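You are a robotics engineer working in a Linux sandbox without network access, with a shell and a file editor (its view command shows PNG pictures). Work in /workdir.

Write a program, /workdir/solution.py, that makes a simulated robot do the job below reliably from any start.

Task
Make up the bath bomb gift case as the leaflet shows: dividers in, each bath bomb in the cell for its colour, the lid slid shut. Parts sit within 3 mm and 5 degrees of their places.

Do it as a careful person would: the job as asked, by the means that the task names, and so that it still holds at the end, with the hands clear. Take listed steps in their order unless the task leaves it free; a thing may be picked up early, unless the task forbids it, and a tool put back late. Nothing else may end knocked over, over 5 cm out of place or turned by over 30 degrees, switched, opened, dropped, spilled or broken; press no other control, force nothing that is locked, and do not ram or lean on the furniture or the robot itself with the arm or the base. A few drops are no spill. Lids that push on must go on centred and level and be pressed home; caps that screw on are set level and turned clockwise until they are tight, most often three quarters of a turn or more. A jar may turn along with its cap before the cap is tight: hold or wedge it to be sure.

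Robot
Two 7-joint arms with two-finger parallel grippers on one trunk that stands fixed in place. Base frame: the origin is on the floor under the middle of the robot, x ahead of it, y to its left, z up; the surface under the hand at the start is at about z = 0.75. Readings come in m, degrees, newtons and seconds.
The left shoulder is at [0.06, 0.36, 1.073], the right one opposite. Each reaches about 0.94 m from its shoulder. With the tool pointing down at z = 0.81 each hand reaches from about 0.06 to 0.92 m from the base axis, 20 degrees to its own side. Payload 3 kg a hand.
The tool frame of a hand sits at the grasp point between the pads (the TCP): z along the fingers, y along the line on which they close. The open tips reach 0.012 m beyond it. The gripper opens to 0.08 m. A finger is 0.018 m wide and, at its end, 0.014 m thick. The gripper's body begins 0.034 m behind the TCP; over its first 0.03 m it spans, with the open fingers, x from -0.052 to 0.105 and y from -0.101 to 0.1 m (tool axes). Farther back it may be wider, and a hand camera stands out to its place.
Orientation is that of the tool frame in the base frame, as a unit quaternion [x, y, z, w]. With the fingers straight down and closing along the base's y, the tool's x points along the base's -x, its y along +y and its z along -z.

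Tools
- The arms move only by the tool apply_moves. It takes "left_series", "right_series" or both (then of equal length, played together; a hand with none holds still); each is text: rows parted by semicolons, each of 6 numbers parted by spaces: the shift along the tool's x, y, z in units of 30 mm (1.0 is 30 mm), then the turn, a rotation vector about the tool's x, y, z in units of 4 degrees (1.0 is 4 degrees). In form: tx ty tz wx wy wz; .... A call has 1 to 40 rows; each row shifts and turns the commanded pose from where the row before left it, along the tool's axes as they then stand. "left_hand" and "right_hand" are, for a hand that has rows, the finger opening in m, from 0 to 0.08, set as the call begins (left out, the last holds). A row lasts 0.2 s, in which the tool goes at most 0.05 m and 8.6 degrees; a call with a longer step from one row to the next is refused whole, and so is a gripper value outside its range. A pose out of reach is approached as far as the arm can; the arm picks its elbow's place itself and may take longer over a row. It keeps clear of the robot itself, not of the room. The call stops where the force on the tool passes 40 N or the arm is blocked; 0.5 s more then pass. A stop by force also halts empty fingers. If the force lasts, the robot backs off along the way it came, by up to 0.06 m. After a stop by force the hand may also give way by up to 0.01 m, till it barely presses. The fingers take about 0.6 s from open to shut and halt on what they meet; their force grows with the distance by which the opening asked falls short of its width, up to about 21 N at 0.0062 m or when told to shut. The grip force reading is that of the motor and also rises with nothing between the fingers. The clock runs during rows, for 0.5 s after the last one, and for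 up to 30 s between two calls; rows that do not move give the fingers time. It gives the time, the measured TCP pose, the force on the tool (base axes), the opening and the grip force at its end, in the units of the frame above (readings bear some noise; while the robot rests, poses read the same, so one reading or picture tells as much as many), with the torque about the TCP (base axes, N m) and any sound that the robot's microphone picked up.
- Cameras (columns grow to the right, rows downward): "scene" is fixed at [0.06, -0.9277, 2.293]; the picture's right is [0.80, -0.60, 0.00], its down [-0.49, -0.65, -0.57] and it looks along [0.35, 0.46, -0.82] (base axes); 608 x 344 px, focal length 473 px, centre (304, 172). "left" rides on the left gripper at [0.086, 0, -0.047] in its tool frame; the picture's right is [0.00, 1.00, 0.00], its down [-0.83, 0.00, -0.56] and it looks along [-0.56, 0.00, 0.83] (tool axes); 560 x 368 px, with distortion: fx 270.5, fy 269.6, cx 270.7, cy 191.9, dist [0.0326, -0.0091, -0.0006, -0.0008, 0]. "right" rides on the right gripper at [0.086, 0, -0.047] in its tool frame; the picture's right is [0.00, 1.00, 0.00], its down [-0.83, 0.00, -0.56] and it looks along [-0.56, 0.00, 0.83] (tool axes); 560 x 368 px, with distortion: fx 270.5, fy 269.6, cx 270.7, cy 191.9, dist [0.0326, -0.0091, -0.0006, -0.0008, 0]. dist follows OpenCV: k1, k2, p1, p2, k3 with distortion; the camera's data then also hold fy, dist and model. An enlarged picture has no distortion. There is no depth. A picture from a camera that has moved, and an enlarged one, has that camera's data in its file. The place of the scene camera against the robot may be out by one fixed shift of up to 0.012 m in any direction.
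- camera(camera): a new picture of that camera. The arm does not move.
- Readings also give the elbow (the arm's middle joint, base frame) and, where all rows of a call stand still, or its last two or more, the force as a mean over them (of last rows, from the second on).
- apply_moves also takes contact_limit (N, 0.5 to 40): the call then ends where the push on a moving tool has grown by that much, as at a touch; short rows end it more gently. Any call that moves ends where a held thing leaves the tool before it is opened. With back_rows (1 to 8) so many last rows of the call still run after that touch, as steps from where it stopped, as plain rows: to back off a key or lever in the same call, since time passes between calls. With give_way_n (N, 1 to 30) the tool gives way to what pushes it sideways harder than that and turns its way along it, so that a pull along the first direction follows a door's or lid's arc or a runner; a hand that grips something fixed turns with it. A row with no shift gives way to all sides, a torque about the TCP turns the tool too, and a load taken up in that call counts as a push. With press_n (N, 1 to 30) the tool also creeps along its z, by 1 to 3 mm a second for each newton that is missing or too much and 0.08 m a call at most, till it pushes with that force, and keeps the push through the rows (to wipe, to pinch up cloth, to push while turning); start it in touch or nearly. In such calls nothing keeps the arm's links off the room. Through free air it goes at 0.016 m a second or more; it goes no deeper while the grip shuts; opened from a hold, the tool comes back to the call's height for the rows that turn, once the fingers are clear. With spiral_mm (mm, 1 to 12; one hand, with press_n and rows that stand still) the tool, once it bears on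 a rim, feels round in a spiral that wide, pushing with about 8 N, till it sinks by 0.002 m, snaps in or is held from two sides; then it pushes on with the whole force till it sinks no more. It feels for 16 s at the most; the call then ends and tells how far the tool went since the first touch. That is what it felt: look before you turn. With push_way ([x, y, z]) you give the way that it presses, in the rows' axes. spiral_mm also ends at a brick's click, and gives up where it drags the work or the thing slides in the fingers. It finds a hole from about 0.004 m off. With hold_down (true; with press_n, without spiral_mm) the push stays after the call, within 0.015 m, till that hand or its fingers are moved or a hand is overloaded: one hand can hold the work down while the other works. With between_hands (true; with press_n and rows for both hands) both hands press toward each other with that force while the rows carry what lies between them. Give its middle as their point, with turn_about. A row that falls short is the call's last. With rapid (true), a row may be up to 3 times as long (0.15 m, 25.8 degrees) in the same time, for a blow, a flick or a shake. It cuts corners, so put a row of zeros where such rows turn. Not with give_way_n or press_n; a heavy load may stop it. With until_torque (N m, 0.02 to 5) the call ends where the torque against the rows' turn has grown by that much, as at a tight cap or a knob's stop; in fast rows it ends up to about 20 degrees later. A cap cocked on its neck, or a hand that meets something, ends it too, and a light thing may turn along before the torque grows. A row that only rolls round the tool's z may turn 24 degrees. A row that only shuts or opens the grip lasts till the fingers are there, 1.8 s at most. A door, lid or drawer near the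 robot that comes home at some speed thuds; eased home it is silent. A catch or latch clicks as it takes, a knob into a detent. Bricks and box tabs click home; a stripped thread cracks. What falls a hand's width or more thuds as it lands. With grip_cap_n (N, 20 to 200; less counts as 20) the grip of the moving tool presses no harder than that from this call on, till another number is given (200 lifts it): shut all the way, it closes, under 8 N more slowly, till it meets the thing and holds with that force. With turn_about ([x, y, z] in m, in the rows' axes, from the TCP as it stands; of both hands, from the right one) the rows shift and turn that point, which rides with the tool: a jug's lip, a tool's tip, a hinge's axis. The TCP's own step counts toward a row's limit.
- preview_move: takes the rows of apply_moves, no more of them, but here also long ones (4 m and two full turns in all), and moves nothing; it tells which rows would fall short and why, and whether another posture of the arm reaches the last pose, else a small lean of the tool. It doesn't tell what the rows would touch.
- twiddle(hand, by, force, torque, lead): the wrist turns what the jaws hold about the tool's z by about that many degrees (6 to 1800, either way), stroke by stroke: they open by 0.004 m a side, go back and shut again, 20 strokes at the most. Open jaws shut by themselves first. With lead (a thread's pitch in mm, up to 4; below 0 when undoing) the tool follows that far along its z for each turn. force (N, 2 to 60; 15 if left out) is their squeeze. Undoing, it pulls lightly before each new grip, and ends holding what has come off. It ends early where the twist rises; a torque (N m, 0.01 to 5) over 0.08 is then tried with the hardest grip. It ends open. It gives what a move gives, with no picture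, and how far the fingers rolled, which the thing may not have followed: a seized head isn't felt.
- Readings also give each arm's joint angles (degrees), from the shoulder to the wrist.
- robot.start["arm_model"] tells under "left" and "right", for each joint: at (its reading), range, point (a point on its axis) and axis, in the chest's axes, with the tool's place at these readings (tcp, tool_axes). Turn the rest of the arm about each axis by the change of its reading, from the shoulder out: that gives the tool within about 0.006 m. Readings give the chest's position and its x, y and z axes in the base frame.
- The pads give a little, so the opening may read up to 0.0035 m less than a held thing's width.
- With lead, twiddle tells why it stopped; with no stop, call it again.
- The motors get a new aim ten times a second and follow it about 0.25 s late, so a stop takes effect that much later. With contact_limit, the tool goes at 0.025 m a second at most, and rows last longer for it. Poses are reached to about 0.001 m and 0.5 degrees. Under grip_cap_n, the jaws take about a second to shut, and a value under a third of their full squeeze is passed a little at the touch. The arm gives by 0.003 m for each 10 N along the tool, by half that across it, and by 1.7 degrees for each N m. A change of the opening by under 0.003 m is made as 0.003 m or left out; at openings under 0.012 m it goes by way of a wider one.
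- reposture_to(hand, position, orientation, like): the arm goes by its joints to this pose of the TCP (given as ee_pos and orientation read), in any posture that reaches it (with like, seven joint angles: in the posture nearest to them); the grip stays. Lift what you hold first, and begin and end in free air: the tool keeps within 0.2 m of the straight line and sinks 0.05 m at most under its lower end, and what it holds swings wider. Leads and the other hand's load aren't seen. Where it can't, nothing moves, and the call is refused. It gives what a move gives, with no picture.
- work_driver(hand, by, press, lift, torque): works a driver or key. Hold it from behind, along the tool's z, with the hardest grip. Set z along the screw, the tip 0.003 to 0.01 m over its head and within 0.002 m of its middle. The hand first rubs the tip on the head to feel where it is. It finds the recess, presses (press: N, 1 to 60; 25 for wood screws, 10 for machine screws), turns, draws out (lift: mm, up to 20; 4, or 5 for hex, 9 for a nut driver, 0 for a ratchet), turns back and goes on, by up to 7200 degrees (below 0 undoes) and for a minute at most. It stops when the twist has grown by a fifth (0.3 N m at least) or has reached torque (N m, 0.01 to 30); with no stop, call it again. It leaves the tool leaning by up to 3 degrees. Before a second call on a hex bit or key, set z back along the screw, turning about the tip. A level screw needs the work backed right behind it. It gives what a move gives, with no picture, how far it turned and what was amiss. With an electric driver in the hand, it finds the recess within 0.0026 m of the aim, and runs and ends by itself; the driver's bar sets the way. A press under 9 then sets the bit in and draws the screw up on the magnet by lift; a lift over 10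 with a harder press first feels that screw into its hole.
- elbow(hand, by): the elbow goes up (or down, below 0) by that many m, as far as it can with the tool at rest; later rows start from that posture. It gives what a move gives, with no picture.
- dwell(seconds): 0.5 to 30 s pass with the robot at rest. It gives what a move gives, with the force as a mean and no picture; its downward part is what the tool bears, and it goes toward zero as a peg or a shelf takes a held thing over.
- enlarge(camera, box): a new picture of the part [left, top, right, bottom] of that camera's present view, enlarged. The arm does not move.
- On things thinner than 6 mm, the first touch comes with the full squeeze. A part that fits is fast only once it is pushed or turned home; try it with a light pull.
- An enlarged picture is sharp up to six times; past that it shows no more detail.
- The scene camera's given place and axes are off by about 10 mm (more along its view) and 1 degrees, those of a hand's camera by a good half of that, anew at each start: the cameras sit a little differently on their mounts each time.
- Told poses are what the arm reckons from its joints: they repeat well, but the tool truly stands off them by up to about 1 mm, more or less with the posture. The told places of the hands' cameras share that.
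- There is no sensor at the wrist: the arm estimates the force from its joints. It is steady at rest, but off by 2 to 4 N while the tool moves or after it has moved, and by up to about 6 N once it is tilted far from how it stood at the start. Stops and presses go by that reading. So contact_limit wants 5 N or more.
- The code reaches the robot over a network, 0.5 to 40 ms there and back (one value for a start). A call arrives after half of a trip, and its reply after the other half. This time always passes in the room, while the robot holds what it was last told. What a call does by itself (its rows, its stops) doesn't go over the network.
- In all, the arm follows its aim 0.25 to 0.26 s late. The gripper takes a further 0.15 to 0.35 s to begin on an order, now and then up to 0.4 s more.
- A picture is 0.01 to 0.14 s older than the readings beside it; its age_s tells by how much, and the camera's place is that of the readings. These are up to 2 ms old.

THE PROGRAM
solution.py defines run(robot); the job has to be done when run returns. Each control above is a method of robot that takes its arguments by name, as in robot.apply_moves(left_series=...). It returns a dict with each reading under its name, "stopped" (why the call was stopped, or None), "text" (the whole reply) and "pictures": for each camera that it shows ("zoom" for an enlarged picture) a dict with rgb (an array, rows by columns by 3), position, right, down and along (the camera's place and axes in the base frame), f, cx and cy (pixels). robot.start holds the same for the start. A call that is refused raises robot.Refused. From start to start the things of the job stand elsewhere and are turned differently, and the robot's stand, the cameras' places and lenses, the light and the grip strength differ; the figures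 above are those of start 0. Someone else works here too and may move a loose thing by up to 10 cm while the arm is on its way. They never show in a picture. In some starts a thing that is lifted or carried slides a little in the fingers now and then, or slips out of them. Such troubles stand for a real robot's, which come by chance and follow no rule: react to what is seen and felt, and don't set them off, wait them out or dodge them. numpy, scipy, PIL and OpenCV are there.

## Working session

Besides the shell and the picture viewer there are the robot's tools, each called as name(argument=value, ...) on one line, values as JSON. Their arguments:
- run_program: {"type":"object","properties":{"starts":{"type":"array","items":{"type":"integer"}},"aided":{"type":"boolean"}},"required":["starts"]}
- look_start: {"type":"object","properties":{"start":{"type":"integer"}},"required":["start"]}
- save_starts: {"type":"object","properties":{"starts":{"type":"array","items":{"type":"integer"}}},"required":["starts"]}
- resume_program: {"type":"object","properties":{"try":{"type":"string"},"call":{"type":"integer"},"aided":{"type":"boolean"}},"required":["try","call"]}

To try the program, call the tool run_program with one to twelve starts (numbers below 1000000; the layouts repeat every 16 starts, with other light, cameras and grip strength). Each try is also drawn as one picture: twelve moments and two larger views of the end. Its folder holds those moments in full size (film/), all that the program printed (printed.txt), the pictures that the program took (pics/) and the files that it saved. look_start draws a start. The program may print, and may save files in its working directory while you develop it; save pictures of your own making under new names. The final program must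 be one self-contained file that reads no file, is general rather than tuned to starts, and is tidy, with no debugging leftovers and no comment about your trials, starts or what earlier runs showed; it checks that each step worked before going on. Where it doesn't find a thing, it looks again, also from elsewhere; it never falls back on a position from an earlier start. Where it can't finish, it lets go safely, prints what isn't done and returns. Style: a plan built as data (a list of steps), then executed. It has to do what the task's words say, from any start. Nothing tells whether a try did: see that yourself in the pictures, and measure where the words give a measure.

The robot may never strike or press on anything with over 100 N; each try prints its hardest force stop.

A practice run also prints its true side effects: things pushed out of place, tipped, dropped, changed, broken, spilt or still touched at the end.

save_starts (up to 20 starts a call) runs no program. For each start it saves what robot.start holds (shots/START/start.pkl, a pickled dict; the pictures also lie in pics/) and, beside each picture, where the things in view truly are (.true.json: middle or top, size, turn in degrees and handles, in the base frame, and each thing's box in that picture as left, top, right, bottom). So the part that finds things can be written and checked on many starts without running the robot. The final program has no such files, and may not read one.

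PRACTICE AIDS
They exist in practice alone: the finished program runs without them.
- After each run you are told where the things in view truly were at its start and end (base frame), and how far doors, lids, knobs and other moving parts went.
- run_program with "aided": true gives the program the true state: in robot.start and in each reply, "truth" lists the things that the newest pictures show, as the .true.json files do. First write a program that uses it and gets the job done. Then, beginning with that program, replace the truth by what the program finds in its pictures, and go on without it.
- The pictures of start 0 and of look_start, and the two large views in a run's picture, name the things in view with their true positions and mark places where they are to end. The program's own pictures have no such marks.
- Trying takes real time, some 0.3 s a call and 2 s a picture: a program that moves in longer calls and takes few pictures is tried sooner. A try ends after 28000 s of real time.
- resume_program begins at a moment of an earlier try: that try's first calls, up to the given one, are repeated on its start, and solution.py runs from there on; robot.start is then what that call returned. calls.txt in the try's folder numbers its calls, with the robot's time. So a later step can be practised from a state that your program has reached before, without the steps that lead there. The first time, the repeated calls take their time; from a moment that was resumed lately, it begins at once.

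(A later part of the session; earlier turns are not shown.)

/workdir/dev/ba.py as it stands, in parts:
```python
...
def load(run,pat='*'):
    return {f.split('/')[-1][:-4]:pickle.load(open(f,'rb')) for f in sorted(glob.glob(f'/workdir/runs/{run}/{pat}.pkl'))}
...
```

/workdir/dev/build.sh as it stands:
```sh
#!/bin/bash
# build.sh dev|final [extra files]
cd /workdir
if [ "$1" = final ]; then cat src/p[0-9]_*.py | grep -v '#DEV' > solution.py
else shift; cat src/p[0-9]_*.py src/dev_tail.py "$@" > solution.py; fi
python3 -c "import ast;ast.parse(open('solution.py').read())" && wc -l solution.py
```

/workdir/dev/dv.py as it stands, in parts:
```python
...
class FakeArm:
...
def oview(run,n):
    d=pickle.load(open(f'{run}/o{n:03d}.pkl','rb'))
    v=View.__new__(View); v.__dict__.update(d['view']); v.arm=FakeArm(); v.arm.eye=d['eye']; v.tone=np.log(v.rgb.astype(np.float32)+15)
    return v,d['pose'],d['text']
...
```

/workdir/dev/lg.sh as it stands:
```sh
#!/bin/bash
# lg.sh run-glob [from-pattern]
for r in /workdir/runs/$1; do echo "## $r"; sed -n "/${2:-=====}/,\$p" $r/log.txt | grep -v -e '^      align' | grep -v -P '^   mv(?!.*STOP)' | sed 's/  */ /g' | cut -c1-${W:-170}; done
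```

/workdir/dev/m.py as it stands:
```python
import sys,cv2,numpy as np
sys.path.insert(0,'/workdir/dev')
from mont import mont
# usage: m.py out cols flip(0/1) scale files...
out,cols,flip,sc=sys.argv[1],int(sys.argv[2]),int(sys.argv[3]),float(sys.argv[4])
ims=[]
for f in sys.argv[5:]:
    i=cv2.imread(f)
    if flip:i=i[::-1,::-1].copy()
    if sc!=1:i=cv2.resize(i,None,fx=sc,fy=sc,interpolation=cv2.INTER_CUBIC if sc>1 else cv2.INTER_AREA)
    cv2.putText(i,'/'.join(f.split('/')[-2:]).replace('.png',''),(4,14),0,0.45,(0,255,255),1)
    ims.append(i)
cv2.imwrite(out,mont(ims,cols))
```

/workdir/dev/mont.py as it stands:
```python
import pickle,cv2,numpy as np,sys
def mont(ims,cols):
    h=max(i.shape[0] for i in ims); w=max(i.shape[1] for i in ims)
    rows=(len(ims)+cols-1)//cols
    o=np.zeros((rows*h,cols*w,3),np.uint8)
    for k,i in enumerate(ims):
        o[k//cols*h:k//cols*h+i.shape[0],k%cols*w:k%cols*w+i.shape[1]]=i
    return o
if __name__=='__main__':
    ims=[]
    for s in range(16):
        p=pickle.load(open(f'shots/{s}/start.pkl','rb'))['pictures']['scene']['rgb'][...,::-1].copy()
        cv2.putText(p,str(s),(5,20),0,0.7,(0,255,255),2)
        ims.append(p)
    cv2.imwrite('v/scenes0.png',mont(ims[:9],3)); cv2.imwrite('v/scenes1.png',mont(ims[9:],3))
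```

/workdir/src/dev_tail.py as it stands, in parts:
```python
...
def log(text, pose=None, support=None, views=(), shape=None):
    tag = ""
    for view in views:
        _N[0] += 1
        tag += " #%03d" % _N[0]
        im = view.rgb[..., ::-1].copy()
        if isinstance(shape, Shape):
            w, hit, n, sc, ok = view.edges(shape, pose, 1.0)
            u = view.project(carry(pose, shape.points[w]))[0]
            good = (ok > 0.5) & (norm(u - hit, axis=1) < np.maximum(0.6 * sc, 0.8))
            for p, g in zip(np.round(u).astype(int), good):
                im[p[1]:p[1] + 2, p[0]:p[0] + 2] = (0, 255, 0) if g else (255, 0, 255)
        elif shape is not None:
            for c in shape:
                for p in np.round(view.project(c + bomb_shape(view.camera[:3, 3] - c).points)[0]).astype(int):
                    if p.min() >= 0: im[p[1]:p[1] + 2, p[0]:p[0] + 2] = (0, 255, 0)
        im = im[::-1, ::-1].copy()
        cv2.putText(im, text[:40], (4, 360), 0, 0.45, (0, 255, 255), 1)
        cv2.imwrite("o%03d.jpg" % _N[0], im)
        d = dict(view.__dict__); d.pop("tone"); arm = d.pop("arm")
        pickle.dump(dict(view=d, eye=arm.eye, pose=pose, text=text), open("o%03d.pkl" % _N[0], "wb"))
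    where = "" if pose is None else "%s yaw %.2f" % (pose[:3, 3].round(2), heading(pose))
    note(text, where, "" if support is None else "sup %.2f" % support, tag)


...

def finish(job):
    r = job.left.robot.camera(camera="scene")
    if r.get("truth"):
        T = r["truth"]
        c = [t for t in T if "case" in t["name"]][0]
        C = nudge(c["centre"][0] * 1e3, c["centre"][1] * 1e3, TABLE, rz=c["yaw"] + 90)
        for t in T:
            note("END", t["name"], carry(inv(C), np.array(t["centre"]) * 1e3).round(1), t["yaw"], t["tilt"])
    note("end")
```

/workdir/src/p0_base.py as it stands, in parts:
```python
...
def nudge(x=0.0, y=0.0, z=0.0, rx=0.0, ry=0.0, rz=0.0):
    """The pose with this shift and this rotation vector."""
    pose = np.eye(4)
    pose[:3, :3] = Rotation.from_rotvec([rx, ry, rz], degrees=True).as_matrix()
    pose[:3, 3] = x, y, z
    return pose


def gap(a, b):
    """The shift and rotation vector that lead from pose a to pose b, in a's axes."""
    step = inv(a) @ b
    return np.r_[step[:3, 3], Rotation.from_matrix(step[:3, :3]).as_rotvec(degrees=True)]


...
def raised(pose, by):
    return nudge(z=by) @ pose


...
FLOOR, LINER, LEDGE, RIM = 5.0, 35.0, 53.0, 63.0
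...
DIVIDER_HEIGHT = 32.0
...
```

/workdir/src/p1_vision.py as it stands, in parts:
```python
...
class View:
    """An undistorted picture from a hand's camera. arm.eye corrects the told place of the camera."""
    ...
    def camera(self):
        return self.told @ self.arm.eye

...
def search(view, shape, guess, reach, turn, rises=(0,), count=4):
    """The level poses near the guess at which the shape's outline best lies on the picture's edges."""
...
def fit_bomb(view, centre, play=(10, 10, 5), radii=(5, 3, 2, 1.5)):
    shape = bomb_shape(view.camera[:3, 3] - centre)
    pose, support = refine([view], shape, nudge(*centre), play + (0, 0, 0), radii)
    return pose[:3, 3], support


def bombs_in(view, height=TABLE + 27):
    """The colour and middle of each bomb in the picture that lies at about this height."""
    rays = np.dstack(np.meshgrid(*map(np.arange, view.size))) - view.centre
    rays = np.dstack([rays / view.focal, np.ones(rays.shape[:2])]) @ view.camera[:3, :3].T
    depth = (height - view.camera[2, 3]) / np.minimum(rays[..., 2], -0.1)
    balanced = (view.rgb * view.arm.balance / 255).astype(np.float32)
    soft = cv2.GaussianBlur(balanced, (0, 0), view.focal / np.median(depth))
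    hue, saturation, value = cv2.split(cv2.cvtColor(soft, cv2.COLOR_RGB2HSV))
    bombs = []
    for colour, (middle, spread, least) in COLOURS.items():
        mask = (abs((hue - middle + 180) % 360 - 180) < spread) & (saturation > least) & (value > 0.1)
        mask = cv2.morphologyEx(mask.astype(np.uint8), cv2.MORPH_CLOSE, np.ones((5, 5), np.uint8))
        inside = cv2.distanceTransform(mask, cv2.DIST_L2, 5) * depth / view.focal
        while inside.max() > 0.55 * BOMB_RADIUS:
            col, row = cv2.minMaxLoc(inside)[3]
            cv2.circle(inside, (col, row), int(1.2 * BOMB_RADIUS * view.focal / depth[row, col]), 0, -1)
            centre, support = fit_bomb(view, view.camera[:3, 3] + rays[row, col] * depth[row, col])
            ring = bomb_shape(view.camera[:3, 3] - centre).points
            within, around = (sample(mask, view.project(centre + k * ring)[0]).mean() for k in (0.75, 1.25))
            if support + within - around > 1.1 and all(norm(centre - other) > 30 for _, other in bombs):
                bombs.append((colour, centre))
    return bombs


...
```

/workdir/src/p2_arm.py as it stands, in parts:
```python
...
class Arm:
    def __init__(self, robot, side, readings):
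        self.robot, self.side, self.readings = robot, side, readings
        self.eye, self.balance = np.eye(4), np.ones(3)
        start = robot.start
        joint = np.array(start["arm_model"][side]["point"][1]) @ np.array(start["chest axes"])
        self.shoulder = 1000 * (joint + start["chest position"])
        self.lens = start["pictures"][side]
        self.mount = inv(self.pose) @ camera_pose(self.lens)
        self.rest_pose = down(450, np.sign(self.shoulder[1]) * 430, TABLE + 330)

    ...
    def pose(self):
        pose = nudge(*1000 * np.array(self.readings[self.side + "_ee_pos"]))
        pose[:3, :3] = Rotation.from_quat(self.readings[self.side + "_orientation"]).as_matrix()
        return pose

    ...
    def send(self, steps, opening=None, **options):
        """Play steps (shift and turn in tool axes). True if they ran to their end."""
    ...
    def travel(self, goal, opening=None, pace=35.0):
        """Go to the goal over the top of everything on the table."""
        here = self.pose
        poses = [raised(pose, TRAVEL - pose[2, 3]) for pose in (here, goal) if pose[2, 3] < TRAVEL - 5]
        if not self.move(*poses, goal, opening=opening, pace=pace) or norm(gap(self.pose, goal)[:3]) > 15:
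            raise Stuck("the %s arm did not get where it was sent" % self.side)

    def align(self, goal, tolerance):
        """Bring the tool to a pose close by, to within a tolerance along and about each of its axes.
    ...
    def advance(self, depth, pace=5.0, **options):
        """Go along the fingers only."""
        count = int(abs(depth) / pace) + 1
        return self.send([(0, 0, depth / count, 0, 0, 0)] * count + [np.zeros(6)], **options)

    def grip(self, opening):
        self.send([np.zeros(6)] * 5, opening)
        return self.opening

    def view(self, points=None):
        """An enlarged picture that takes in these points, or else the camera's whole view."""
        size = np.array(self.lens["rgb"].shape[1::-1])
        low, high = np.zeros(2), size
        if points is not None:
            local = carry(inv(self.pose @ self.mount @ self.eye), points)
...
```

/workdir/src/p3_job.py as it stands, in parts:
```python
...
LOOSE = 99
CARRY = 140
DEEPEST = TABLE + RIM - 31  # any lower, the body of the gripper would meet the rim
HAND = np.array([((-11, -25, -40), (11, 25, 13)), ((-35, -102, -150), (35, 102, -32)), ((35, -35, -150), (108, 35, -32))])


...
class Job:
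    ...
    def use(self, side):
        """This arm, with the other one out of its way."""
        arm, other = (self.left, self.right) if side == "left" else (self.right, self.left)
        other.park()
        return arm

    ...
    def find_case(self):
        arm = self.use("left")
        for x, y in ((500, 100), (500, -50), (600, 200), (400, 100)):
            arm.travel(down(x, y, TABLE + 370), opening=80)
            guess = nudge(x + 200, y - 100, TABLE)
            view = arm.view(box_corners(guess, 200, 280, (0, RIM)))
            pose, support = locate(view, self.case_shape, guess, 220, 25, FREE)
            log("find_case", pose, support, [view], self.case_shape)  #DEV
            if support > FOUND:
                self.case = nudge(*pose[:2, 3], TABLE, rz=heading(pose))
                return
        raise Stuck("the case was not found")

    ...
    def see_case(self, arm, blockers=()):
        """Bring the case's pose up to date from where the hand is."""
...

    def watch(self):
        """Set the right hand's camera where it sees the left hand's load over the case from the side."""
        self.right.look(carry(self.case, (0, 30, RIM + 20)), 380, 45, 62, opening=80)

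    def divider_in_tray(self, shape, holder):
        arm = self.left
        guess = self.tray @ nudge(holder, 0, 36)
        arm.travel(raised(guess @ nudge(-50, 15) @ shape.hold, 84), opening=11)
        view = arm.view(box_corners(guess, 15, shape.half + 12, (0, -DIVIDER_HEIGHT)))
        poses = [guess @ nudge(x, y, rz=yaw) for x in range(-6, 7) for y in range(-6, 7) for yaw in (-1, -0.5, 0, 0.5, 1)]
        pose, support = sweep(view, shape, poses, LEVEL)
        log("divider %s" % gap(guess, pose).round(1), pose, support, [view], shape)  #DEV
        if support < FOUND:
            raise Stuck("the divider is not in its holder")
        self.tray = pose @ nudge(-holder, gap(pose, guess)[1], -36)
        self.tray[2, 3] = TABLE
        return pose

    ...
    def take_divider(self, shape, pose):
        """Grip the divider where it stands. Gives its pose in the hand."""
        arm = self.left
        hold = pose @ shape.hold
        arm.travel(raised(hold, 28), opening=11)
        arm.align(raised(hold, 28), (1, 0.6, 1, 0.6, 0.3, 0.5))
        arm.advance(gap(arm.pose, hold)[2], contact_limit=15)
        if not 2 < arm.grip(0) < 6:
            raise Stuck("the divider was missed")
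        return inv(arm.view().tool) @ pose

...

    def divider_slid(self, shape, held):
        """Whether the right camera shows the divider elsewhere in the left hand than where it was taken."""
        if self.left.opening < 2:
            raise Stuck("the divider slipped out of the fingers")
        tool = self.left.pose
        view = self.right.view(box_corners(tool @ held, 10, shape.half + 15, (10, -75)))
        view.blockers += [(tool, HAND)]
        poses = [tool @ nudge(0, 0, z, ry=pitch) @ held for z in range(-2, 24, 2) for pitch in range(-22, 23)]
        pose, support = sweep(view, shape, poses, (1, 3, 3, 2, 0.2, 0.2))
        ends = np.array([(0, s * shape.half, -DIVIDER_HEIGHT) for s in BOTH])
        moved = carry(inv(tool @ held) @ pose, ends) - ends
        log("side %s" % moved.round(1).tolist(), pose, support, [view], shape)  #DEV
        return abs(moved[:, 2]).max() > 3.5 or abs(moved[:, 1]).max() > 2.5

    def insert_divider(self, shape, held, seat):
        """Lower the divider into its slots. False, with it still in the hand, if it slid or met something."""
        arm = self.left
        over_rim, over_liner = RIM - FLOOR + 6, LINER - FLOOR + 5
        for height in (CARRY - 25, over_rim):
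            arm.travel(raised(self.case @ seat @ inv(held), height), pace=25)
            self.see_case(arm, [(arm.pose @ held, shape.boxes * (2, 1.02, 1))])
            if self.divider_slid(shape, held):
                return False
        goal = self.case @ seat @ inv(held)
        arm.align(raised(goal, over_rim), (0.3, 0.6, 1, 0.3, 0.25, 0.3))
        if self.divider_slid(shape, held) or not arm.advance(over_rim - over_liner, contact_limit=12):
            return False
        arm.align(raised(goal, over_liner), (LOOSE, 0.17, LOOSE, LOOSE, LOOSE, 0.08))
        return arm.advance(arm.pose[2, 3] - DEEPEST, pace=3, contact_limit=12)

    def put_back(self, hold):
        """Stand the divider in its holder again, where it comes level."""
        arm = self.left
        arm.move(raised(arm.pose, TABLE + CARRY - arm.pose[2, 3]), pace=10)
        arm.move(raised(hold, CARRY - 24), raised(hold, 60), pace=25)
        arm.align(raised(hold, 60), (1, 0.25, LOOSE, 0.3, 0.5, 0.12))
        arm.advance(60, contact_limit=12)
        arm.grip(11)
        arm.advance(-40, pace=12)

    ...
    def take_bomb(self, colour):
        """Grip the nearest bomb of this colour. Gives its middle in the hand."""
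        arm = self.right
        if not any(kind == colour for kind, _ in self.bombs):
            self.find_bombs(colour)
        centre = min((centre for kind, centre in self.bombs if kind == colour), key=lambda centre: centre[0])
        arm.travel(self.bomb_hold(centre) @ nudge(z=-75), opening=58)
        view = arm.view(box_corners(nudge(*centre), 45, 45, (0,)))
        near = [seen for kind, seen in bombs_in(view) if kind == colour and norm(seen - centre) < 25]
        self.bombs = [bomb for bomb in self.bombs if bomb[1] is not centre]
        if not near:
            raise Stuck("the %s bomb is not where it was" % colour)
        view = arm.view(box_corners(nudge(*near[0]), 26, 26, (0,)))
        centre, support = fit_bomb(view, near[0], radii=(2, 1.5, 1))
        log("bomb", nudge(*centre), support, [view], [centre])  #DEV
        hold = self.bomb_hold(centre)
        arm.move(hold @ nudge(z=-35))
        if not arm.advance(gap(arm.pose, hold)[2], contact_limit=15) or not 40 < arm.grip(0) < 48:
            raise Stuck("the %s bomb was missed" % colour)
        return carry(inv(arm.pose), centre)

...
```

View /workdir/v/a.png

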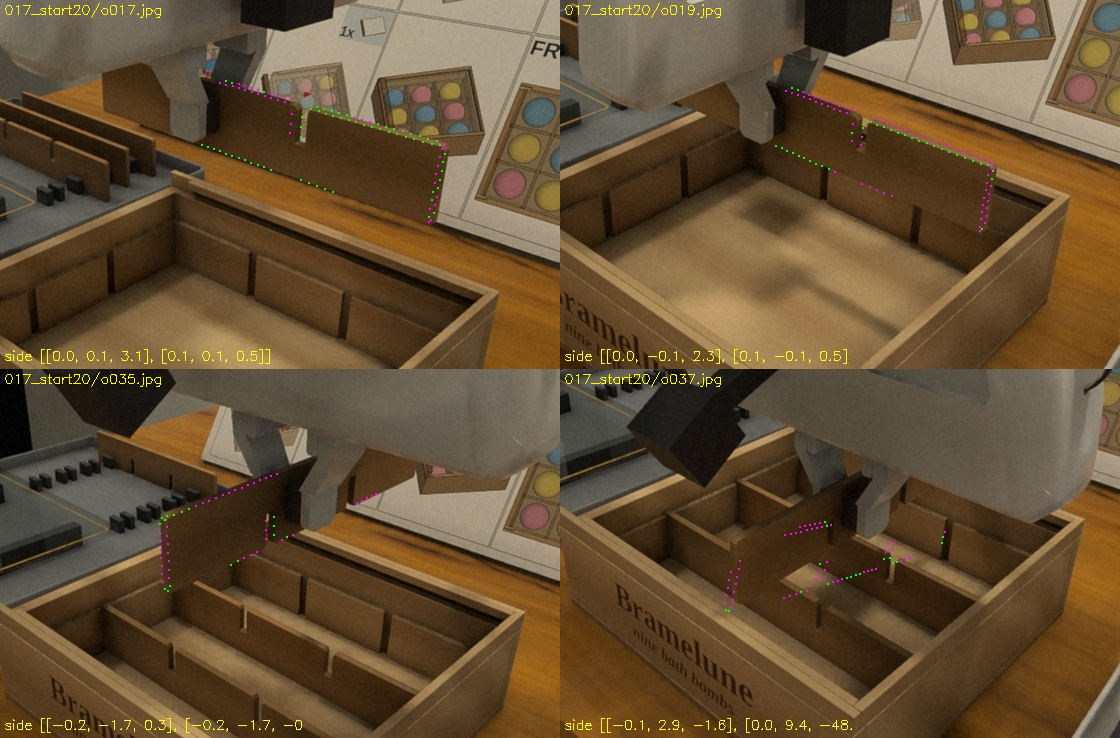

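```bash
cd /workdir && python3 - <<'E'
import glob,re
for r in sorted(glob.glob('runs/016_*'))+['runs/017_start20','runs/014_start20']:
    cur=None;out=[]
    for l in open(r+'/log.txt'):
        m=re.search(r'mv l.*open ([\d.]+) ([\d.]+)',l)
        if m:
            o,f=float(m[1]),float(m[2])
            if f>10 and o<6:
                if cur is None: cur=dict(o=[],z=[],f=f); out.append(cur)
                cur['o'].append(o)
            else: cur=None
        m=re.search(r'TRUTH in hand \w+ divider \[(.*), (.*), (.*)\] (\d+)',l)
        if m and cur is not None and not cur['z']: cur['z']=[round(16-float(m[3])),int(m[4])]
    print(r[-6:], 'F',out[0]['f'],' | '.join('%s %.1f:%.1f-%.1f'%(c['z'],c['o'][0],min(c['o']),max(c['o'])) for c in out))
E
python3 - <<'E'
import pickle
d=pickle.load(open('/workdir/shots/0/start.pkl','rb')); print(repr(d['left_opening']), d.keys())
E
```

```text
tart16 F 22.9 [7, 0] 3.7:3.7-3.7 | [] 3.7:3.7-3.7 | [5, 0] 3.5:3.5-3.5 | [8, 0] 3.7:3.7-3.7 | [5, 0] 3.5:3.5-3.5 | [8, 0] 3.7:3.7-3.7 | [6, 0] 3.5:3.5-3.5
tart17 F 44.9 [8, 0] 3.5:3.5-3.5 | [] 3.5:3.5-3.5 | [0, 1] 3.2:3.2-3.2 | [8, 0] 3.5:3.5-3.5 | [8, 2] 3.5:3.5-3.5 | [7, 0] 3.5:3.5-3.5 | [-3, 1] 3.2:3.2-3.2
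tart18 F 26.1 [9, 0] 3.7:3.7-3.7 | [] 3.7:3.7-3.7 | [4, 0] 3.5:3.5-3.5 | [8, 0] 3.7:3.7-3.7 | [6, 0] 3.5:3.5-3.5 | [8, 0] 3.7:3.7-3.7 | [4, 0] 3.5:3.5-3.5
tart20 F 19.5 [8, 0] 3.8:3.8-3.8 | [] 3.8:3.8-3.8 | [7, 0] 3.8:3.8-3.8 | [8, 0] 3.8:3.8-3.8 | [3, 0] 3.5:3.5-3.5
tart21 F 35.4 [8, 0] 3.6:3.6-3.6 | [8, 0] 3.6:3.6-3.6 | [5, 0] 3.4:3.4-3.4 | [8, 1] 3.6:3.6-3.6 | [6, 0] 3.4:3.4-3.4 | [7, 0] 3.6:3.6-3.6 | [5, 0] 3.4:3.4-3.4
tart22 F 41.0 [9, 0] 3.4:3.4-3.4 | [] 3.4:3.4-3.4 | [5, 0] 3.4:3.4-3.4 | [8, 0] 3.4:3.4-3.4 | [9, 0] 3.4:3.4-3.4 | [8, 0] 3.4:3.4-3.4 | [1, 1] 3.1:0.0-3.1
tart26 F 27.9 [9, 0] 3.6:3.6-3.6 | [] 3.6:3.6-3.6 | [4, 0] 3.5:3.5-3.5 | [9, 0] 3.6:3.6-3.6 | [7, 2] 3.6:3.6-3.6 | [8, 0] 3.6:3.6-3.6 | [0, 1] 3.4:3.4-3.4
tart27 F 33.2 [8, 0] 3.6:3.6-3.6 | [-9, 8] 3.6:2.7-3.6 | [6, 0] 3.4:3.4-3.4 | [9, 0] 3.6:3.6-3.6 | [7, 0] 3.6:3.6-3.6 | [8, 0] 3.6:3.6-3.6 | [4, 0] 3.4:3.4-3.4
tart20 F 19.8 [12, 0] 3.8:3.8-3.8 | [12, 0] 3.8:3.8-3.8 | [] 0.0:0.0-0.0 | [] 3.8:3.8-3.8 | [] 0.0:0.0-0.0 | [12, 0] 3.8:3.8-3.8 | [12, 0] 3.8:3.8-3.8 | [11, 0] 3.8:3.8-3.8
tart20 F 20.6 [4, 0] 3.5:3.5-3.5 | [5, 0] 3.5:3.5-3.5 | [4, 1] 3.5:2.9-3.5 | [6, 15] 3.5:3.5-3.5 | [4, 0] 3.5:3.2-3.5 | [5, 20] 3.5:3.5-3.8 | [6, 20] 3.5:3.5-3.8 | [2, 14] 3.5:3.5-3.5
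0.08 dict_keys(['stopped', 'text', 't', 'left_ee_pos', 'left_orientation', 'left_wrist_force', 'left_ft_torque', 'left_opening', 'left_grasp_force', 'left_joint angles', 'left_elbow', 'right_ee_pos', 'right_orientation', 'right_wrist_force', 'right_ft_torque', 'right_opening', 'right_grasp_force', 'right_joint angles', 'right_elbow', 'chest position', 'chest axes', 'pictures', 'arm_model'])
```

```bash
cd /workdir && python3 - <<'E'
p='src/p3_job.py'; s=open(p).read()
a=s.index("    def watch(self)"); b=s.index("    def divider_in_tray")
s=s[:a]+s[b:]
a=s.index("    def divider_slid"); b=s.index("    def put_back")
s=s[:a]+'''    def insert_divider(self, shape, held, seat):
        """Lower the divider into its slots. False, with it still in the hand, if it slid or met something."""
        arm = self.left
        over_rim, over_liner = RIM - FLOOR + 6, LINER - FLOOR + 5
        for height in (CARRY - 25, over_rim):
            arm.travel(raised(self.case @ seat @ inv(held), height), pace=25)
            if arm.slid():
                return False
            self.see_case(arm, [(arm.pose @ held, shape.boxes * (2, 1.02, 1))])
        goal = self.case @ seat @ inv(held)
        arm.align(raised(goal, over_rim), (0.3, 0.6, 1, 0.3, 0.25, 0.3))
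        if arm.slid() or not arm.advance(over_rim - over_liner, contact_limit=12):
            return False
        arm.align(raised(goal, over_liner), (LOOSE, 0.17, LOOSE, LOOSE, LOOSE, 0.08))
        return not arm.slid() and arm.advance(arm.pose[2, 3] - DEEPEST, pace=3, contact_limit=12)

'''+s[b:]
s=s.replace("        arm = self.left\n        seat = nudge(x, y, FLOOR + DIVIDER_HEIGHT, rz=yaw)\n        self.watch()\n","        arm = self.use(\"left\")\n        seat = nudge(x, y, FLOOR + DIVIDER_HEIGHT, rz=yaw)\n")
s=s.replace("HAND = np.array([((-11, -25, -40), (11, 25, 13)), ((-35, -102, -150), (35, 102, -32)), ((35, -35, -150), (108, 35, -32))])\n","")
open(p,'w').write(s)
p='src/p2_arm.py'; s=open(p).read()
s=s.replace('''        self.send([np.zeros(6)] * 5, opening)
        return self.opening
''','''        self.send([np.zeros(6)] * 5, opening)
        self.gripped = self.opening
        return self.opening

    def slid(self):
        """Whether the load has slid since it was gripped: the pads sink in as less of it lies between them."""
        return abs(self.opening - self.gripped) > 0.15
''')
s=s.replace("        self.eye, self.balance = np.eye(4), np.ones(3)\n","        self.eye, self.balance = np.eye(4), np.ones(3)\n        self.gripped = self.opening\n")
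open(p,'w').write(s)
E
dev/build.sh dev
```

```text
1044 solution.py
```

run_program(starts=[20], aided=true)

```text
start 20: the program ran to its end; ended at 292 s after 230 calls; force stops 0; side effects: none; picture: runs/018_start20/film.png
truly, at the start (base frame, m): wooden gift case middle [0.727, 0.113, 0.781], turned -105.0 degrees; long divider middle [0.776, 0.397, 0.77], turned -91.0 degrees; short divider middle [0.832, 0.396, 0.77], turned -91.0 degrees; long divider middle [0.748, 0.398, 0.77], turned -91.0 degrees; short divider middle [0.804, 0.396, 0.77], turned -91.0 degrees; pink bath bomb middle [0.591, -0.081, 0.78], turned -87.0 degrees; pink bath bomb middle [0.595, -0.147, 0.78], turned -87.0 degrees; yellow bath bomb middle [0.599, -0.212, 0.78], turned -87.0 degrees; blue bath bomb middle [0.657, -0.077, 0.78], turned -87.0 degrees; yellow bath bomb middle [0.629, -0.312, 0.772], turned 105.0 degrees; pink bath bomb middle [0.665, -0.208, 0.78], turned -87.0 degrees; blue bath bomb middle [0.723, -0.073, 0.78], turned -87.0 degrees; blue bath bomb middle [0.727, -0.139, 0.78], turned -87.0 degrees; yellow bath bomb middle [0.748, -0.31, 0.772], turned -159.0 degrees; sliding lid middle [0.632, 0.403, 0.782], turned -91.0 degrees; white kit tray middle [0.661, -0.143, 0.759], turned -87.0 degrees
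truly, at the end (base frame, m): wooden gift case middle [0.622, 0.113, 0.781], turned -90.0 degrees; long divider middle [0.593, 0.112, 0.771], turned -90.0 degrees; short divider middle [0.622, 0.143, 0.771], turned 0.0 degrees; long divider middle [0.65, 0.112, 0.771], turned -90.0 degrees; short divider middle [0.622, 0.081, 0.771], turned 0.0 degrees; pink bath bomb middle [0.679, 0.112, 0.777], turned -56.0 degrees; yellow bath bomb middle [0.599, -0.212, 0.78], turned -87.0 degrees; blue bath bomb middle [0.657, -0.077, 0.78], turned -87.0 degrees; yellow bath bomb middle [0.629, -0.312, 0.772], turned 105.0 degrees; pink bath bomb middle [0.665, -0.208, 0.78], turned -87.0 degrees; blue bath bomb middle [0.723, -0.073, 0.78], turned -87.0 degrees; blue bath bomb middle [0.726, -0.139, 0.78], turned -87.0 degrees; yellow bath bomb middle [0.748, -0.31, 0.772], turned -159.0 degrees; sliding lid middle [0.591, 0.403, 0.782], turned -91.0 degrees; grey kit tray middle [0.65, 0.4, 0.761], turned -91.0 degrees
not done: left short divider the divider slid in the fingers or met something
not done: pink bomb, middle right the pink bomb is not where it was
not done: pink bomb, middle right the pink bomb is not where it was
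not done: pink bomb, middle right the pink bomb is not where it was
```

```bash
cd /workdir && W=220 dev/lg.sh '018_*' 'left short' | grep -v -e END -e see_case
```

```text
## /workdir/runs/018_start20
===== left short divider
divider [-0.1 0.5 -0.1 -0. -0. 0.1] [789.77 396.06 785.82] yaw -1.01 sup 0.83 #032
 TRUTH in hand short divider [-12.0, -0.0, 10.0] 0
 mv l t=177.2 n=11 [789.3 408.1 819.2] yaw -91.1 F [0.2, 0.0, -1.4] open 0.0 14.8 STOP stopped in row 4 (left hand): the held thing left the tool; the commanded pose is now the 
held [-0.45 0.26 -5.78 0.16 -0.01 0.1 ] [788.94 395.33 825.38] yaw -1.04 sup 0.45 #033
 mv l t=195.8 n=14 [791.3 408.1 798.3] yaw -91.1 F [-0.2, -0.3, -1.0] open 0.0 14.9 STOP stopped in row 12 (left hand): the force on the tool changed by as much as was asked; the 
STUCK the divider slid in the fingers or met something
===== left short divider
divider [-0.1 0.3 -0. -0. -0. -0.1] [789.67 395.78 785.9 ] yaw -1.08 sup 0.86 #034
held [-0.95 1.14 -4.89 -0.15 0.09 0.05] [789.71 396.08 897.37] yaw -1.09 sup 0.90 #035
 TRUTH in hand short divider [-11.0, 0.0, 8.0] 0
in case [0.8 0.4] [621.03 143.05 787.72] yaw 90.02 sup 0.85 #039
===== pink bomb, far middle
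bombs [('p', [593.0, -149.0, 785.0]), ('p', [664.0, -210.0, 781.0]), ('p', [591.0, -83.0, 782.0]), ('b', [660.0, -78.0, 777.0]), ('b', [729.0, -140.0, 779.0]), ('b', [726.0, -74.0, 778.0]), ('y', [596.0, -214.0, 786.0]),
bomb [590.5 -80.65 780.76] yaw -0.00 sup 0.99 #041
 TRUTH in hand pink bath bomb [0.0, -0.0, 7.0] 0
in hand [0.7 0.2 5.7] [ 0. -0.4 6.6] [678.18 111.81 855.97] yaw -0.00 sup 0.98 #043
in cell [ 0.9 -0.5 0. ] [679.59 111.72 777.45] yaw -0.00 sup 0.82 #045
===== pink bomb, near left
bomb [ 594.23 -146.73 780.57] yaw -0.00 sup 0.99 #046
in hand [0.4 0.1 6.5] [ 0.2 -0.2 7.5] [565.16 174.46 856.19] yaw -0.00 sup 0.98 #048
in cell [ 0.8 -0.9 0. ] [566.37 173.66 777.46] yaw -0.00 sup 0.83 #050
===== pink bomb, middle right
STUCK the pink bomb is not where it was
===== pink bomb, middle right
bombs [('p', [664.0, -210.0, 781.0]), ('b', [660.0, -77.0, 777.0]), ('b', [726.0, -74.0, 779.0]), ('b', [729.0, -140.0, 780.0]), ('y', [596.0, -213.0, 786.0]), ('y', [628.0, -313.0, 774.0]), ('y', [749.0, -312.0, 773.0])
STUCK the pink bomb is not where it was
===== pink bomb, middle right
bombs [('p', [665.0, -210.0, 782.0]), ('b', [661.0, -77.0, 776.0]), ('b', [729.0, -140.0, 780.0]), ('b', [726.0, -74.0, 779.0]), ('y', [597.0, -213.0, 786.0]), ('y', [628.0, -313.0, 774.0]), ('y', [748.0, -311.0, 774.0])
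STUCK the pink bomb is not where it was
end
```

```bash
cd /workdir && sed -n '/left short/,/STUCK/p' runs/018_start20/log.txt | cut -c1-170 | head -12; sed -n '/STUCK/,/in case/p' runs/018_start20/log.txt | cut -c1-150 | head -12; r=runs/018_start20; python3 dev/m.py v/a.png 2 0 1 $r/o032.jpg $r/o033.jpg $r/o040.jpg $r/o045.jpg
```

```text
===== left short divider
   mv l t=168.8 n=12 [739.5 425.1 857.6] yaw -90.8 F [0.0, -0.8, -1.1] open 11.0 0.2  
divider [-0.1  0.5 -0.1 -0.  -0.   0.1] [789.77 396.06 785.82] yaw -1.01 sup 0.83  #032
   mv l t=170.5 n=5 [789.6 407.4 801.3] yaw -91.1 F [-0.4, 0.3, 1.3] open 11.0 0.1  
      align [ 1.69  0.06 -0.53 -0.29  0.04 -0.09]
   mv l t=172.1 n=5 [789.9 409.  801.4] yaw -91.1 F [-0.4, -1.2, 0.1] open 11.0 0.2  
      align [ 0.2  -0.13 -0.32 -0.28  0.05 -0.08]
   mv l t=174.0 n=7 [790.1 408.6 779.7] yaw -91.1 F [-1.9, -1.0, 12.1] open 10.1 0.1  
   mv l t=176.0 n=5 [790.3 409.  779.6] yaw -91.1 F [-2.1, -0.6, 10.4] open 3.5 20.1  
      TRUTH in hand short divider [-12.0, -0.0, 10.0] 0
   mv l t=177.2 n=11 [789.3 408.1 819.2] yaw -91.1 F [0.2, 0.0, -1.4] open 0.0 14.8 STOP stopped in row 4 (left hand): the held thing left the tool; the commanded pose is
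held [-0.45  0.26 -5.78  0.16 -0.01  0.1 ] [788.94 395.33 825.38] yaw -1.04 sup 0.45  #033
STUCK the divider slid in the fingers or met something
===== left short divider
   mv l t=200.4 n=4 [739.6 424.3 857.6] yaw -91.1 F [-0.8, 0.9, -0.6] open 11.0 0.0  
divider [-0.1  0.3 -0.  -0.  -0.  -0.1] [789.67 395.78 785.9 ] yaw -1.08 sup 0.86  #034
   mv l t=202.2 n=5 [790.  408.1 802. ] yaw -91.1 F [0.2, -1.1, 0.2] open 11.0 0.1  
      align [ 0.73 -0.24  0.52  0.03  0.06 -0.05]
   mv l t=204.1 n=7 [790.8 407.1 779.5] yaw -91.1 F [-4.3, -0.5, 12.5] open 10.1 0.2  
   mv l t=206.0 n=5 [791.  407.7 778.7] yaw -91.1 F [-0.3, 0.0, 10.3] open 3.8 19.9  
   mv l t=208.8 n=11 [790.3 407.8 890.1] yaw -91.1 F [-1.0, 0.8, -1.4] open 3.8 20.3  
held [-0.95  1.14 -4.89 -0.15  0.09  0.05] [789.71 396.08 897.37] yaw -1.09 sup 0.90  #035
   mv l t=212.6 n=16 [610.4 143.5 894.8] yaw -0.1 F [0.4, 0.1, 0.3] open 3.8 19.8  
see_case [621.79 111.67 749.95] yaw 0.01 sup 0.98  #036
```

View /workdir/v/a.png

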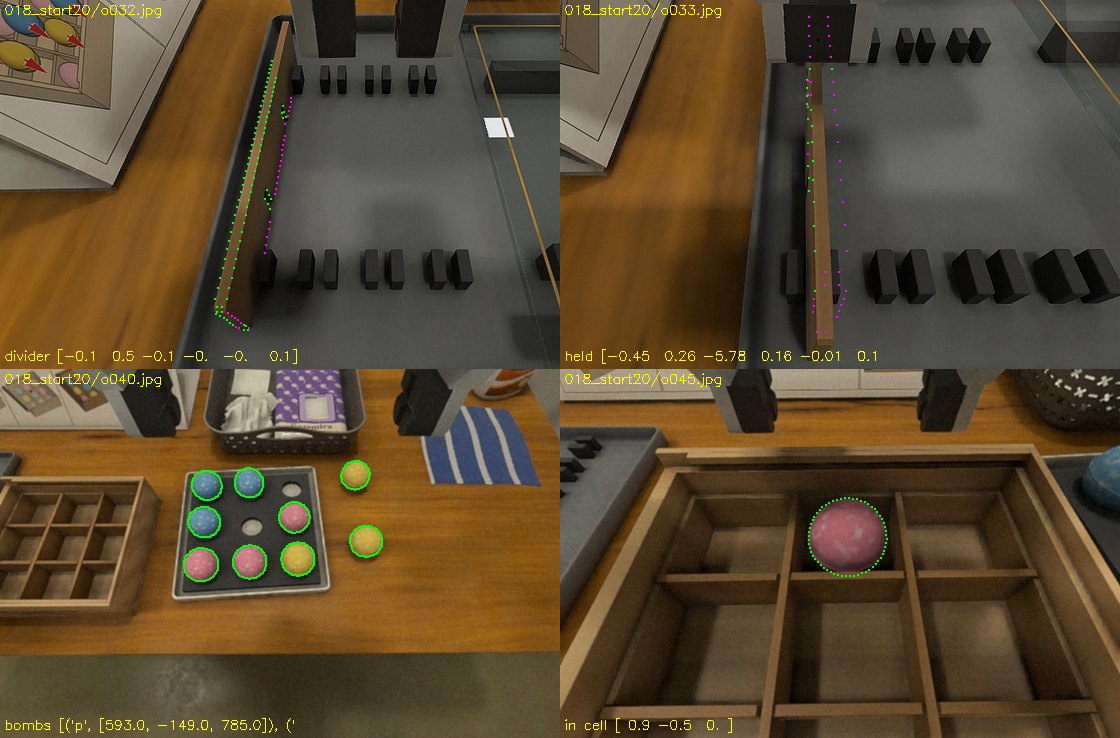

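```bash
cd /workdir && grep -e '^divider' -e '^tray' -e '=====' runs/018_start20/log.txt | head -16| cut -c1-150; sed -n '/pull the tray/,/held/p' runs/018_start20/log.txt | grep -v align | cut -c1-150;  sed -n '/middle right/,$p' runs/018_start20/log.txt | head -3| cut -c1-150; ls runs/018_start20/ runs/018_start20/pics | tail -12 | tr '\n' ' '
```

```text
===== find the case
===== calibrate the left camera
===== bring the case within reach
===== calibrate the right camera
===== find the tray
tray [691.11 398.84 750.  ] yaw -1.79 sup 0.59  #012
===== pull the tray
divider [ 0.4  0.2 -0.1 -0.   0.   0.4] [747.5  397.27 785.87] yaw -1.36 sup 0.91  #013
===== far long divider
divider [-0.2 -0.5 -0.2 -0.   0.   0.1] [712.33 396.56 785.82] yaw -1.24 sup 0.87  #014
===== near long divider
divider [-3.2  0.4 -0.2  0.  -0.   0.1] [737.16 396.93 785.76] yaw -1.16 sup 0.73  #020
===== right short divider
divider [-3.3  0.6  0.   0.   0.   0.1] [761.85 396.63 785.97] yaw -1.09 sup 0.71  #026
===== left short divider
divider [-0.1  0.5 -0.1 -0.  -0.   0.1] [789.77 396.06 785.82] yaw -1.01 sup 0.83  #032
===== pull the tray
   mv l t=55.1 n=15 [697.5 435.  858.2] yaw -91.9 F [-1.2, 0.0, 1.3] open 10.7 0.0  
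divider [ 0.4  0.2 -0.1 -0.   0.   0.4] [747.5  397.27 785.87] yaw -1.36 sup 0.91  #013
   mv l t=56.9 n=5 [748.  418.6 802.1] yaw -91.5 F [-0.6, -0.8, 0.6] open 10.7 0.0  
   mv l t=58.9 n=7 [748.3 419.1 774.2] yaw -91.5 F [-0.8, -0.1, -0.1] open 10.7 0.0  
   mv l t=60.8 n=5 [748.3 419.1 774.1] yaw -91.5 F [-0.7, -0.1, 0.1] open 3.8 19.9  
      TRUTH in hand long divider [-21.0, 0.0, 4.0] 0
   mv l t=62.6 n=6 [713.2 418.4 774.4] yaw -91.5 F [2.6, -0.9, -0.3] open 3.8 19.7  
   mv l t=64.5 n=5 [713.3 418.4 774.4] yaw -91.5 F [1.1, -1.0, -0.5] open 13.9 0.1  
===== far long divider
   mv l t=66.2 n=6 [662.9 435.9 857.6] yaw -91.5 F [0.0, -0.6, -0.5] open 10.7 0.0  
divider [-0.2 -0.5 -0.2 -0.   0.   0.1] [712.33 396.56 785.82] yaw -1.24 sup 0.87  #014
   mv l t=68.0 n=5 [713.3 417.6 802. ] yaw -90.9 F [-0.5, 1.4, -0.2] open 10.7 0.1  
   mv l t=69.5 n=5 [711.6 417.4 802.1] yaw -90.9 F [-0.5, -0.2, 1.3] open 10.7 0.2  
   mv l t=71.1 n=5 [712.4 418.  801.9] yaw -90.9 F [-1.4, 0.9, 0.1] open 10.7 0.0  
   mv l t=73.1 n=7 [712.2 418.4 773.2] yaw -90.9 F [-0.2, 0.5, 0.6] open 10.7 0.1  
   mv l t=74.8 n=5 [712.2 418.4 773.1] yaw -90.9 F [-0.4, 0.1, 0.3] open 3.8 20.3  
   mv l t=77.5 n=11 [712.1 418.5 889.6] yaw -90.9 F [-0.4, 0.4, -1.4] open 3.8 19.8  
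held [-0.89  0.28  0.16  0.18  0.31 -0.1 ] [711.27 397.1  902.04] yaw -0.97 sup 0.88  #015
===== pink bomb, middle right
   mv r t=279.6 n=13 [ 663.8 -210.6  861.9] yaw -0.0 F [-0.2, 0.7, -0.8] open 58.0 0.0  
STUCK the pink bomb is not where it was
253_zoom.json 253_zoom.png 255_zoom.json 255_zoom.png 257_zoom.json 257_zoom.png 260_zoom.json 260_zoom.png 262_zoom.json 262_zoom.png 264_scene.json 264_scene.png 
```

```bash
cd /workdir && r=runs/018_start20; python3 dev/m.py v/a.png 2 0 1 $r/o020.jpg $r/o026.jpg; python3 dev/m.py v/b.png 2 1 1 $r/pics/255_zoom.png $r/pics/257_zoom.png;  python3 -c "
import cv2,numpy as np
cv2.imwrite('v/a.png',np.vstack([cv2.imread('v/a.png'),cv2.resize(cv2.imread('v/b.png'),(1120,368))]))"; tail -22 $r/calls.txt | tr '\n' ';'
```

```text
209 264.4 s apply_moves;210 266.3 s apply_moves;211 270.3 s apply_moves;212 270.3 s enlarge;213 270.5 s enlarge;214 271.9 s apply_moves;215 273.0 s apply_moves;216 274.9 s apply_moves;217 276.3 s apply_moves;218 276.3 s enlarge;219 279.6 s apply_moves;220 279.6 s enlarge;221 281.8 s apply_moves;222 281.8 s enlarge;223 284.4 s apply_moves;224 284.5 s enlarge;225 286.7 s apply_moves;226 286.7 s enlarge;227 289.4 s apply_moves;228 289.4 s enlarge;229 292.4 s apply_moves;230 292.4 s camera;
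```

View /workdir/v/a.png

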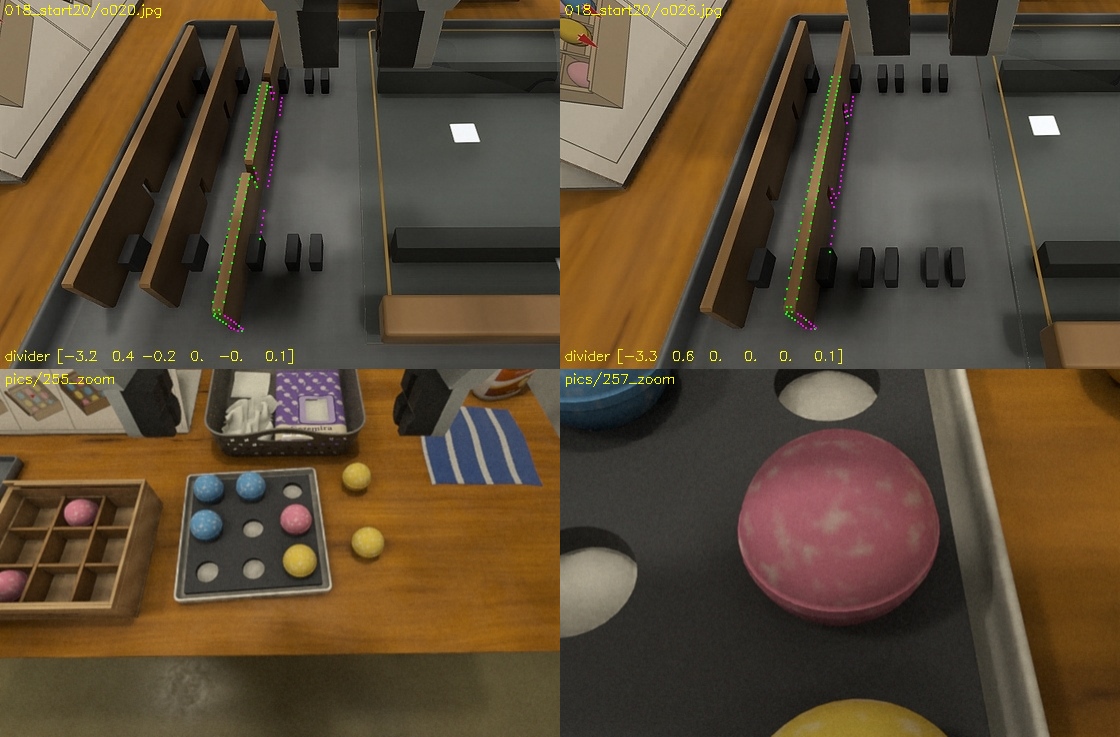

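```bash
cd /workdir && cat >> dev/dv.py <<'E'
def pview(run,name,eye=None,balance=(1,1,1),opening=80):
    d=json.load(open(f'{run}/pics/{name}.json')); d['rgb']=cv2.imread(f'{run}/pics/{name}.png')[...,::-1].copy()
    a=FakeArm(opening); a.balance=np.array(balance,float)
    if eye is not None: a.eye=eye
    return View(d,a)
E
cat runs/018_start20/pics/257_zoom.json; cd dev; python3 - <<'E'
from dv import *
r='/workdir/runs/018_start20'
v0,_,_=oview(r,40)
v=pview(r,'257_zoom',v0.arm.eye,opening=58)
print(bombs_in(v))
print(fit_bomb(v,np.array([665,-208,780.])))
print(fit_bomb(v,np.array([663,-210,777.])))
E
```

```text
{"position": [0.578, -0.2106, 0.9095], "right": [-0.0024, 1.0, -0.0077], "down": [0.8304, 0.0063, 0.5571], "along": [0.5571, -0.0051, -0.8304], "f": 692.4, "cx": 267.6, "cy": 184.1, "age_s": 0.097}[('blue', array([ 720.99, -139.36,  776.9 ]))]
(array([ 664.02, -209.68,  780.6 ]), np.float64(0.9790884127523949))
(array([ 664.07, -209.68,  780.52]), np.float64(0.9791037787539547))
```

```bash
cd /workdir/dev; python3 - <<'E'
from dv import *
r='/workdir/runs/018_start20'
v0,_,_=oview(r,40)
view=pview(r,'257_zoom',v0.arm.eye,opening=58)
height=777
rays = np.dstack(np.meshgrid(*map(np.arange, view.size))) - view.centre
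rays = np.dstack([rays / view.focal, np.ones(rays.shape[:2])]) @ view.camera[:3, :3].T
depth = (height - view.camera[2, 3]) / np.minimum(rays[..., 2], -0.1)
soft = cv2.GaussianBlur((view.rgb/255).astype(np.float32), (0, 0), view.focal / np.median(depth))
hue, saturation, value = cv2.split(cv2.cvtColor(soft, cv2.COLOR_RGB2HSV))
print(hue[120:310:15,180:380:20].round()); print(saturation[120:310:15,180:380:20].round(2))
E
```

```text
[[ 36.  35.  30.   3. 359. 357. 357.   3.  29.  33.]
 [ 36.  32. 359. 357. 358. 359. 356. 355. 357.  30.]
 [ 35.   7. 357. 357. 357. 357. 358. 355. 356. 360.]
 [ 30. 359. 357. 357. 356. 356. 355. 355.   1. 357.]
 [  8. 358. 357. 356.   0. 357. 357. 359. 356. 356.]
 [  2.   2. 357. 355.   1. 355. 355. 358.   1. 354.]
 [  3.   3. 356. 355. 356.   2. 359. 354.   1. 353.]
 [  9. 360. 356. 357. 356.   5. 355. 354. 356. 353.]
 [ 28.   7. 358. 356. 355. 356. 353. 353. 353. 354.]
 [ 40.   5. 357. 360. 355. 356. 354. 354. 354. 358.]
 [ 42.  11. 357. 355. 355. 358. 355. 354. 357.   3.]
 [ 42.  41.   0. 356. 357. 356. 356. 357. 358.  39.]
 [ 42.  42.  36.   6. 357. 358. 358.   3.  36.  40.]]
[[0.13 0.16 0.18 0.38 0.45 0.43 0.43 0.34 0.17 0.15]
 [0.14 0.17 0.41 0.44 0.43 0.41 0.44 0.42 0.4  0.17]
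 [0.15 0.36 0.45 0.44 0.44 0.42 0.4  0.44 0.41 0.35]
 [0.17 0.42 0.45 0.44 0.45 0.44 0.44 0.43 0.36 0.41]
 [0.29 0.45 0.45 0.45 0.37 0.41 0.39 0.37 0.4  0.42]
 [0.36 0.41 0.45 0.44 0.36 0.42 0.41 0.37 0.34 0.43]
 [0.36 0.41 0.45 0.43 0.42 0.34 0.34 0.42 0.34 0.42]
 [0.31 0.44 0.45 0.39 0.4  0.31 0.4  0.42 0.38 0.43]
 [0.18 0.4  0.42 0.42 0.41 0.38 0.42 0.42 0.42 0.42]
 [0.14 0.42 0.44 0.37 0.42 0.39 0.42 0.42 0.43 0.37]
 [0.16 0.28 0.44 0.44 0.43 0.38 0.42 0.43 0.39 0.26]
 [0.18 0.11 0.36 0.43 0.41 0.41 0.42 0.4  0.34 0.1 ]
 [0.19 0.11 0.11 0.28 0.41 0.39 0.39 0.29 0.11 0.1 ]]
```

```bash
cd /workdir && python3 - <<'E'
p='src/p1_vision.py'; s=open(p).read()
s=s.replace('''    soft = cv2.GaussianBlur(balanced, (0, 0), view.focal / np.median(depth))
''','''    scale = view.focal / np.median(depth)
    soft = cv2.GaussianBlur(balanced, (0, 0), 1.3 * scale)
    speck = np.ones((int(7 * scale) | 1,) * 2, np.uint8)
''').replace("cv2.MORPH_CLOSE, np.ones((5, 5), np.uint8))","cv2.MORPH_CLOSE, speck)")
open(p,'w').write(s)
p='src/p3_job.py'; s=open(p).read()
s=s.replace('''        hold = pose @ shape.hold
        arm.travel(raised(hold, 28), opening=11)''','''        hold = raised(pose @ shape.hold, 7 * (gap(self.tray, pose)[0] > 130))
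        arm.travel(raised(hold, 28), opening=11)''')
s=s.replace('''        self.bombs = [bomb for bomb in self.bombs if bomb[1] is not centre]
        if not near:
''','''        self.bombs = [bomb for bomb in self.bombs if bomb[1] is not centre]
        if not near:
            log("bomb missing", None, None, [view], [centre])  #DEV
''')
open(p,'w').write(s)
p='src/dev_tail.py'; s=open(p).read()
s=s.replace("dict(view=d, eye=arm.eye,","dict(view=d, eye=arm.eye, balance=arm.balance,")
s=s.replace('''def finish(job):
''','''def finish(job):
    pickle.dump(dict(eyes=(job.left.eye, job.right.eye), bal=(job.left.balance, job.right.balance)), open("cal.pkl", "wb"))
''')
open(p,'w').write(s)
p='dev/dv.py'; s=open(p).read()
s=s.replace("v.arm.eye=d['eye'];","v.arm.eye=d['eye']; v.arm.balance=d.get('balance',np.ones(3));")
open(p,'w').write(s)
E
dev/build.sh dev
```

```text
1048 solution.py
```

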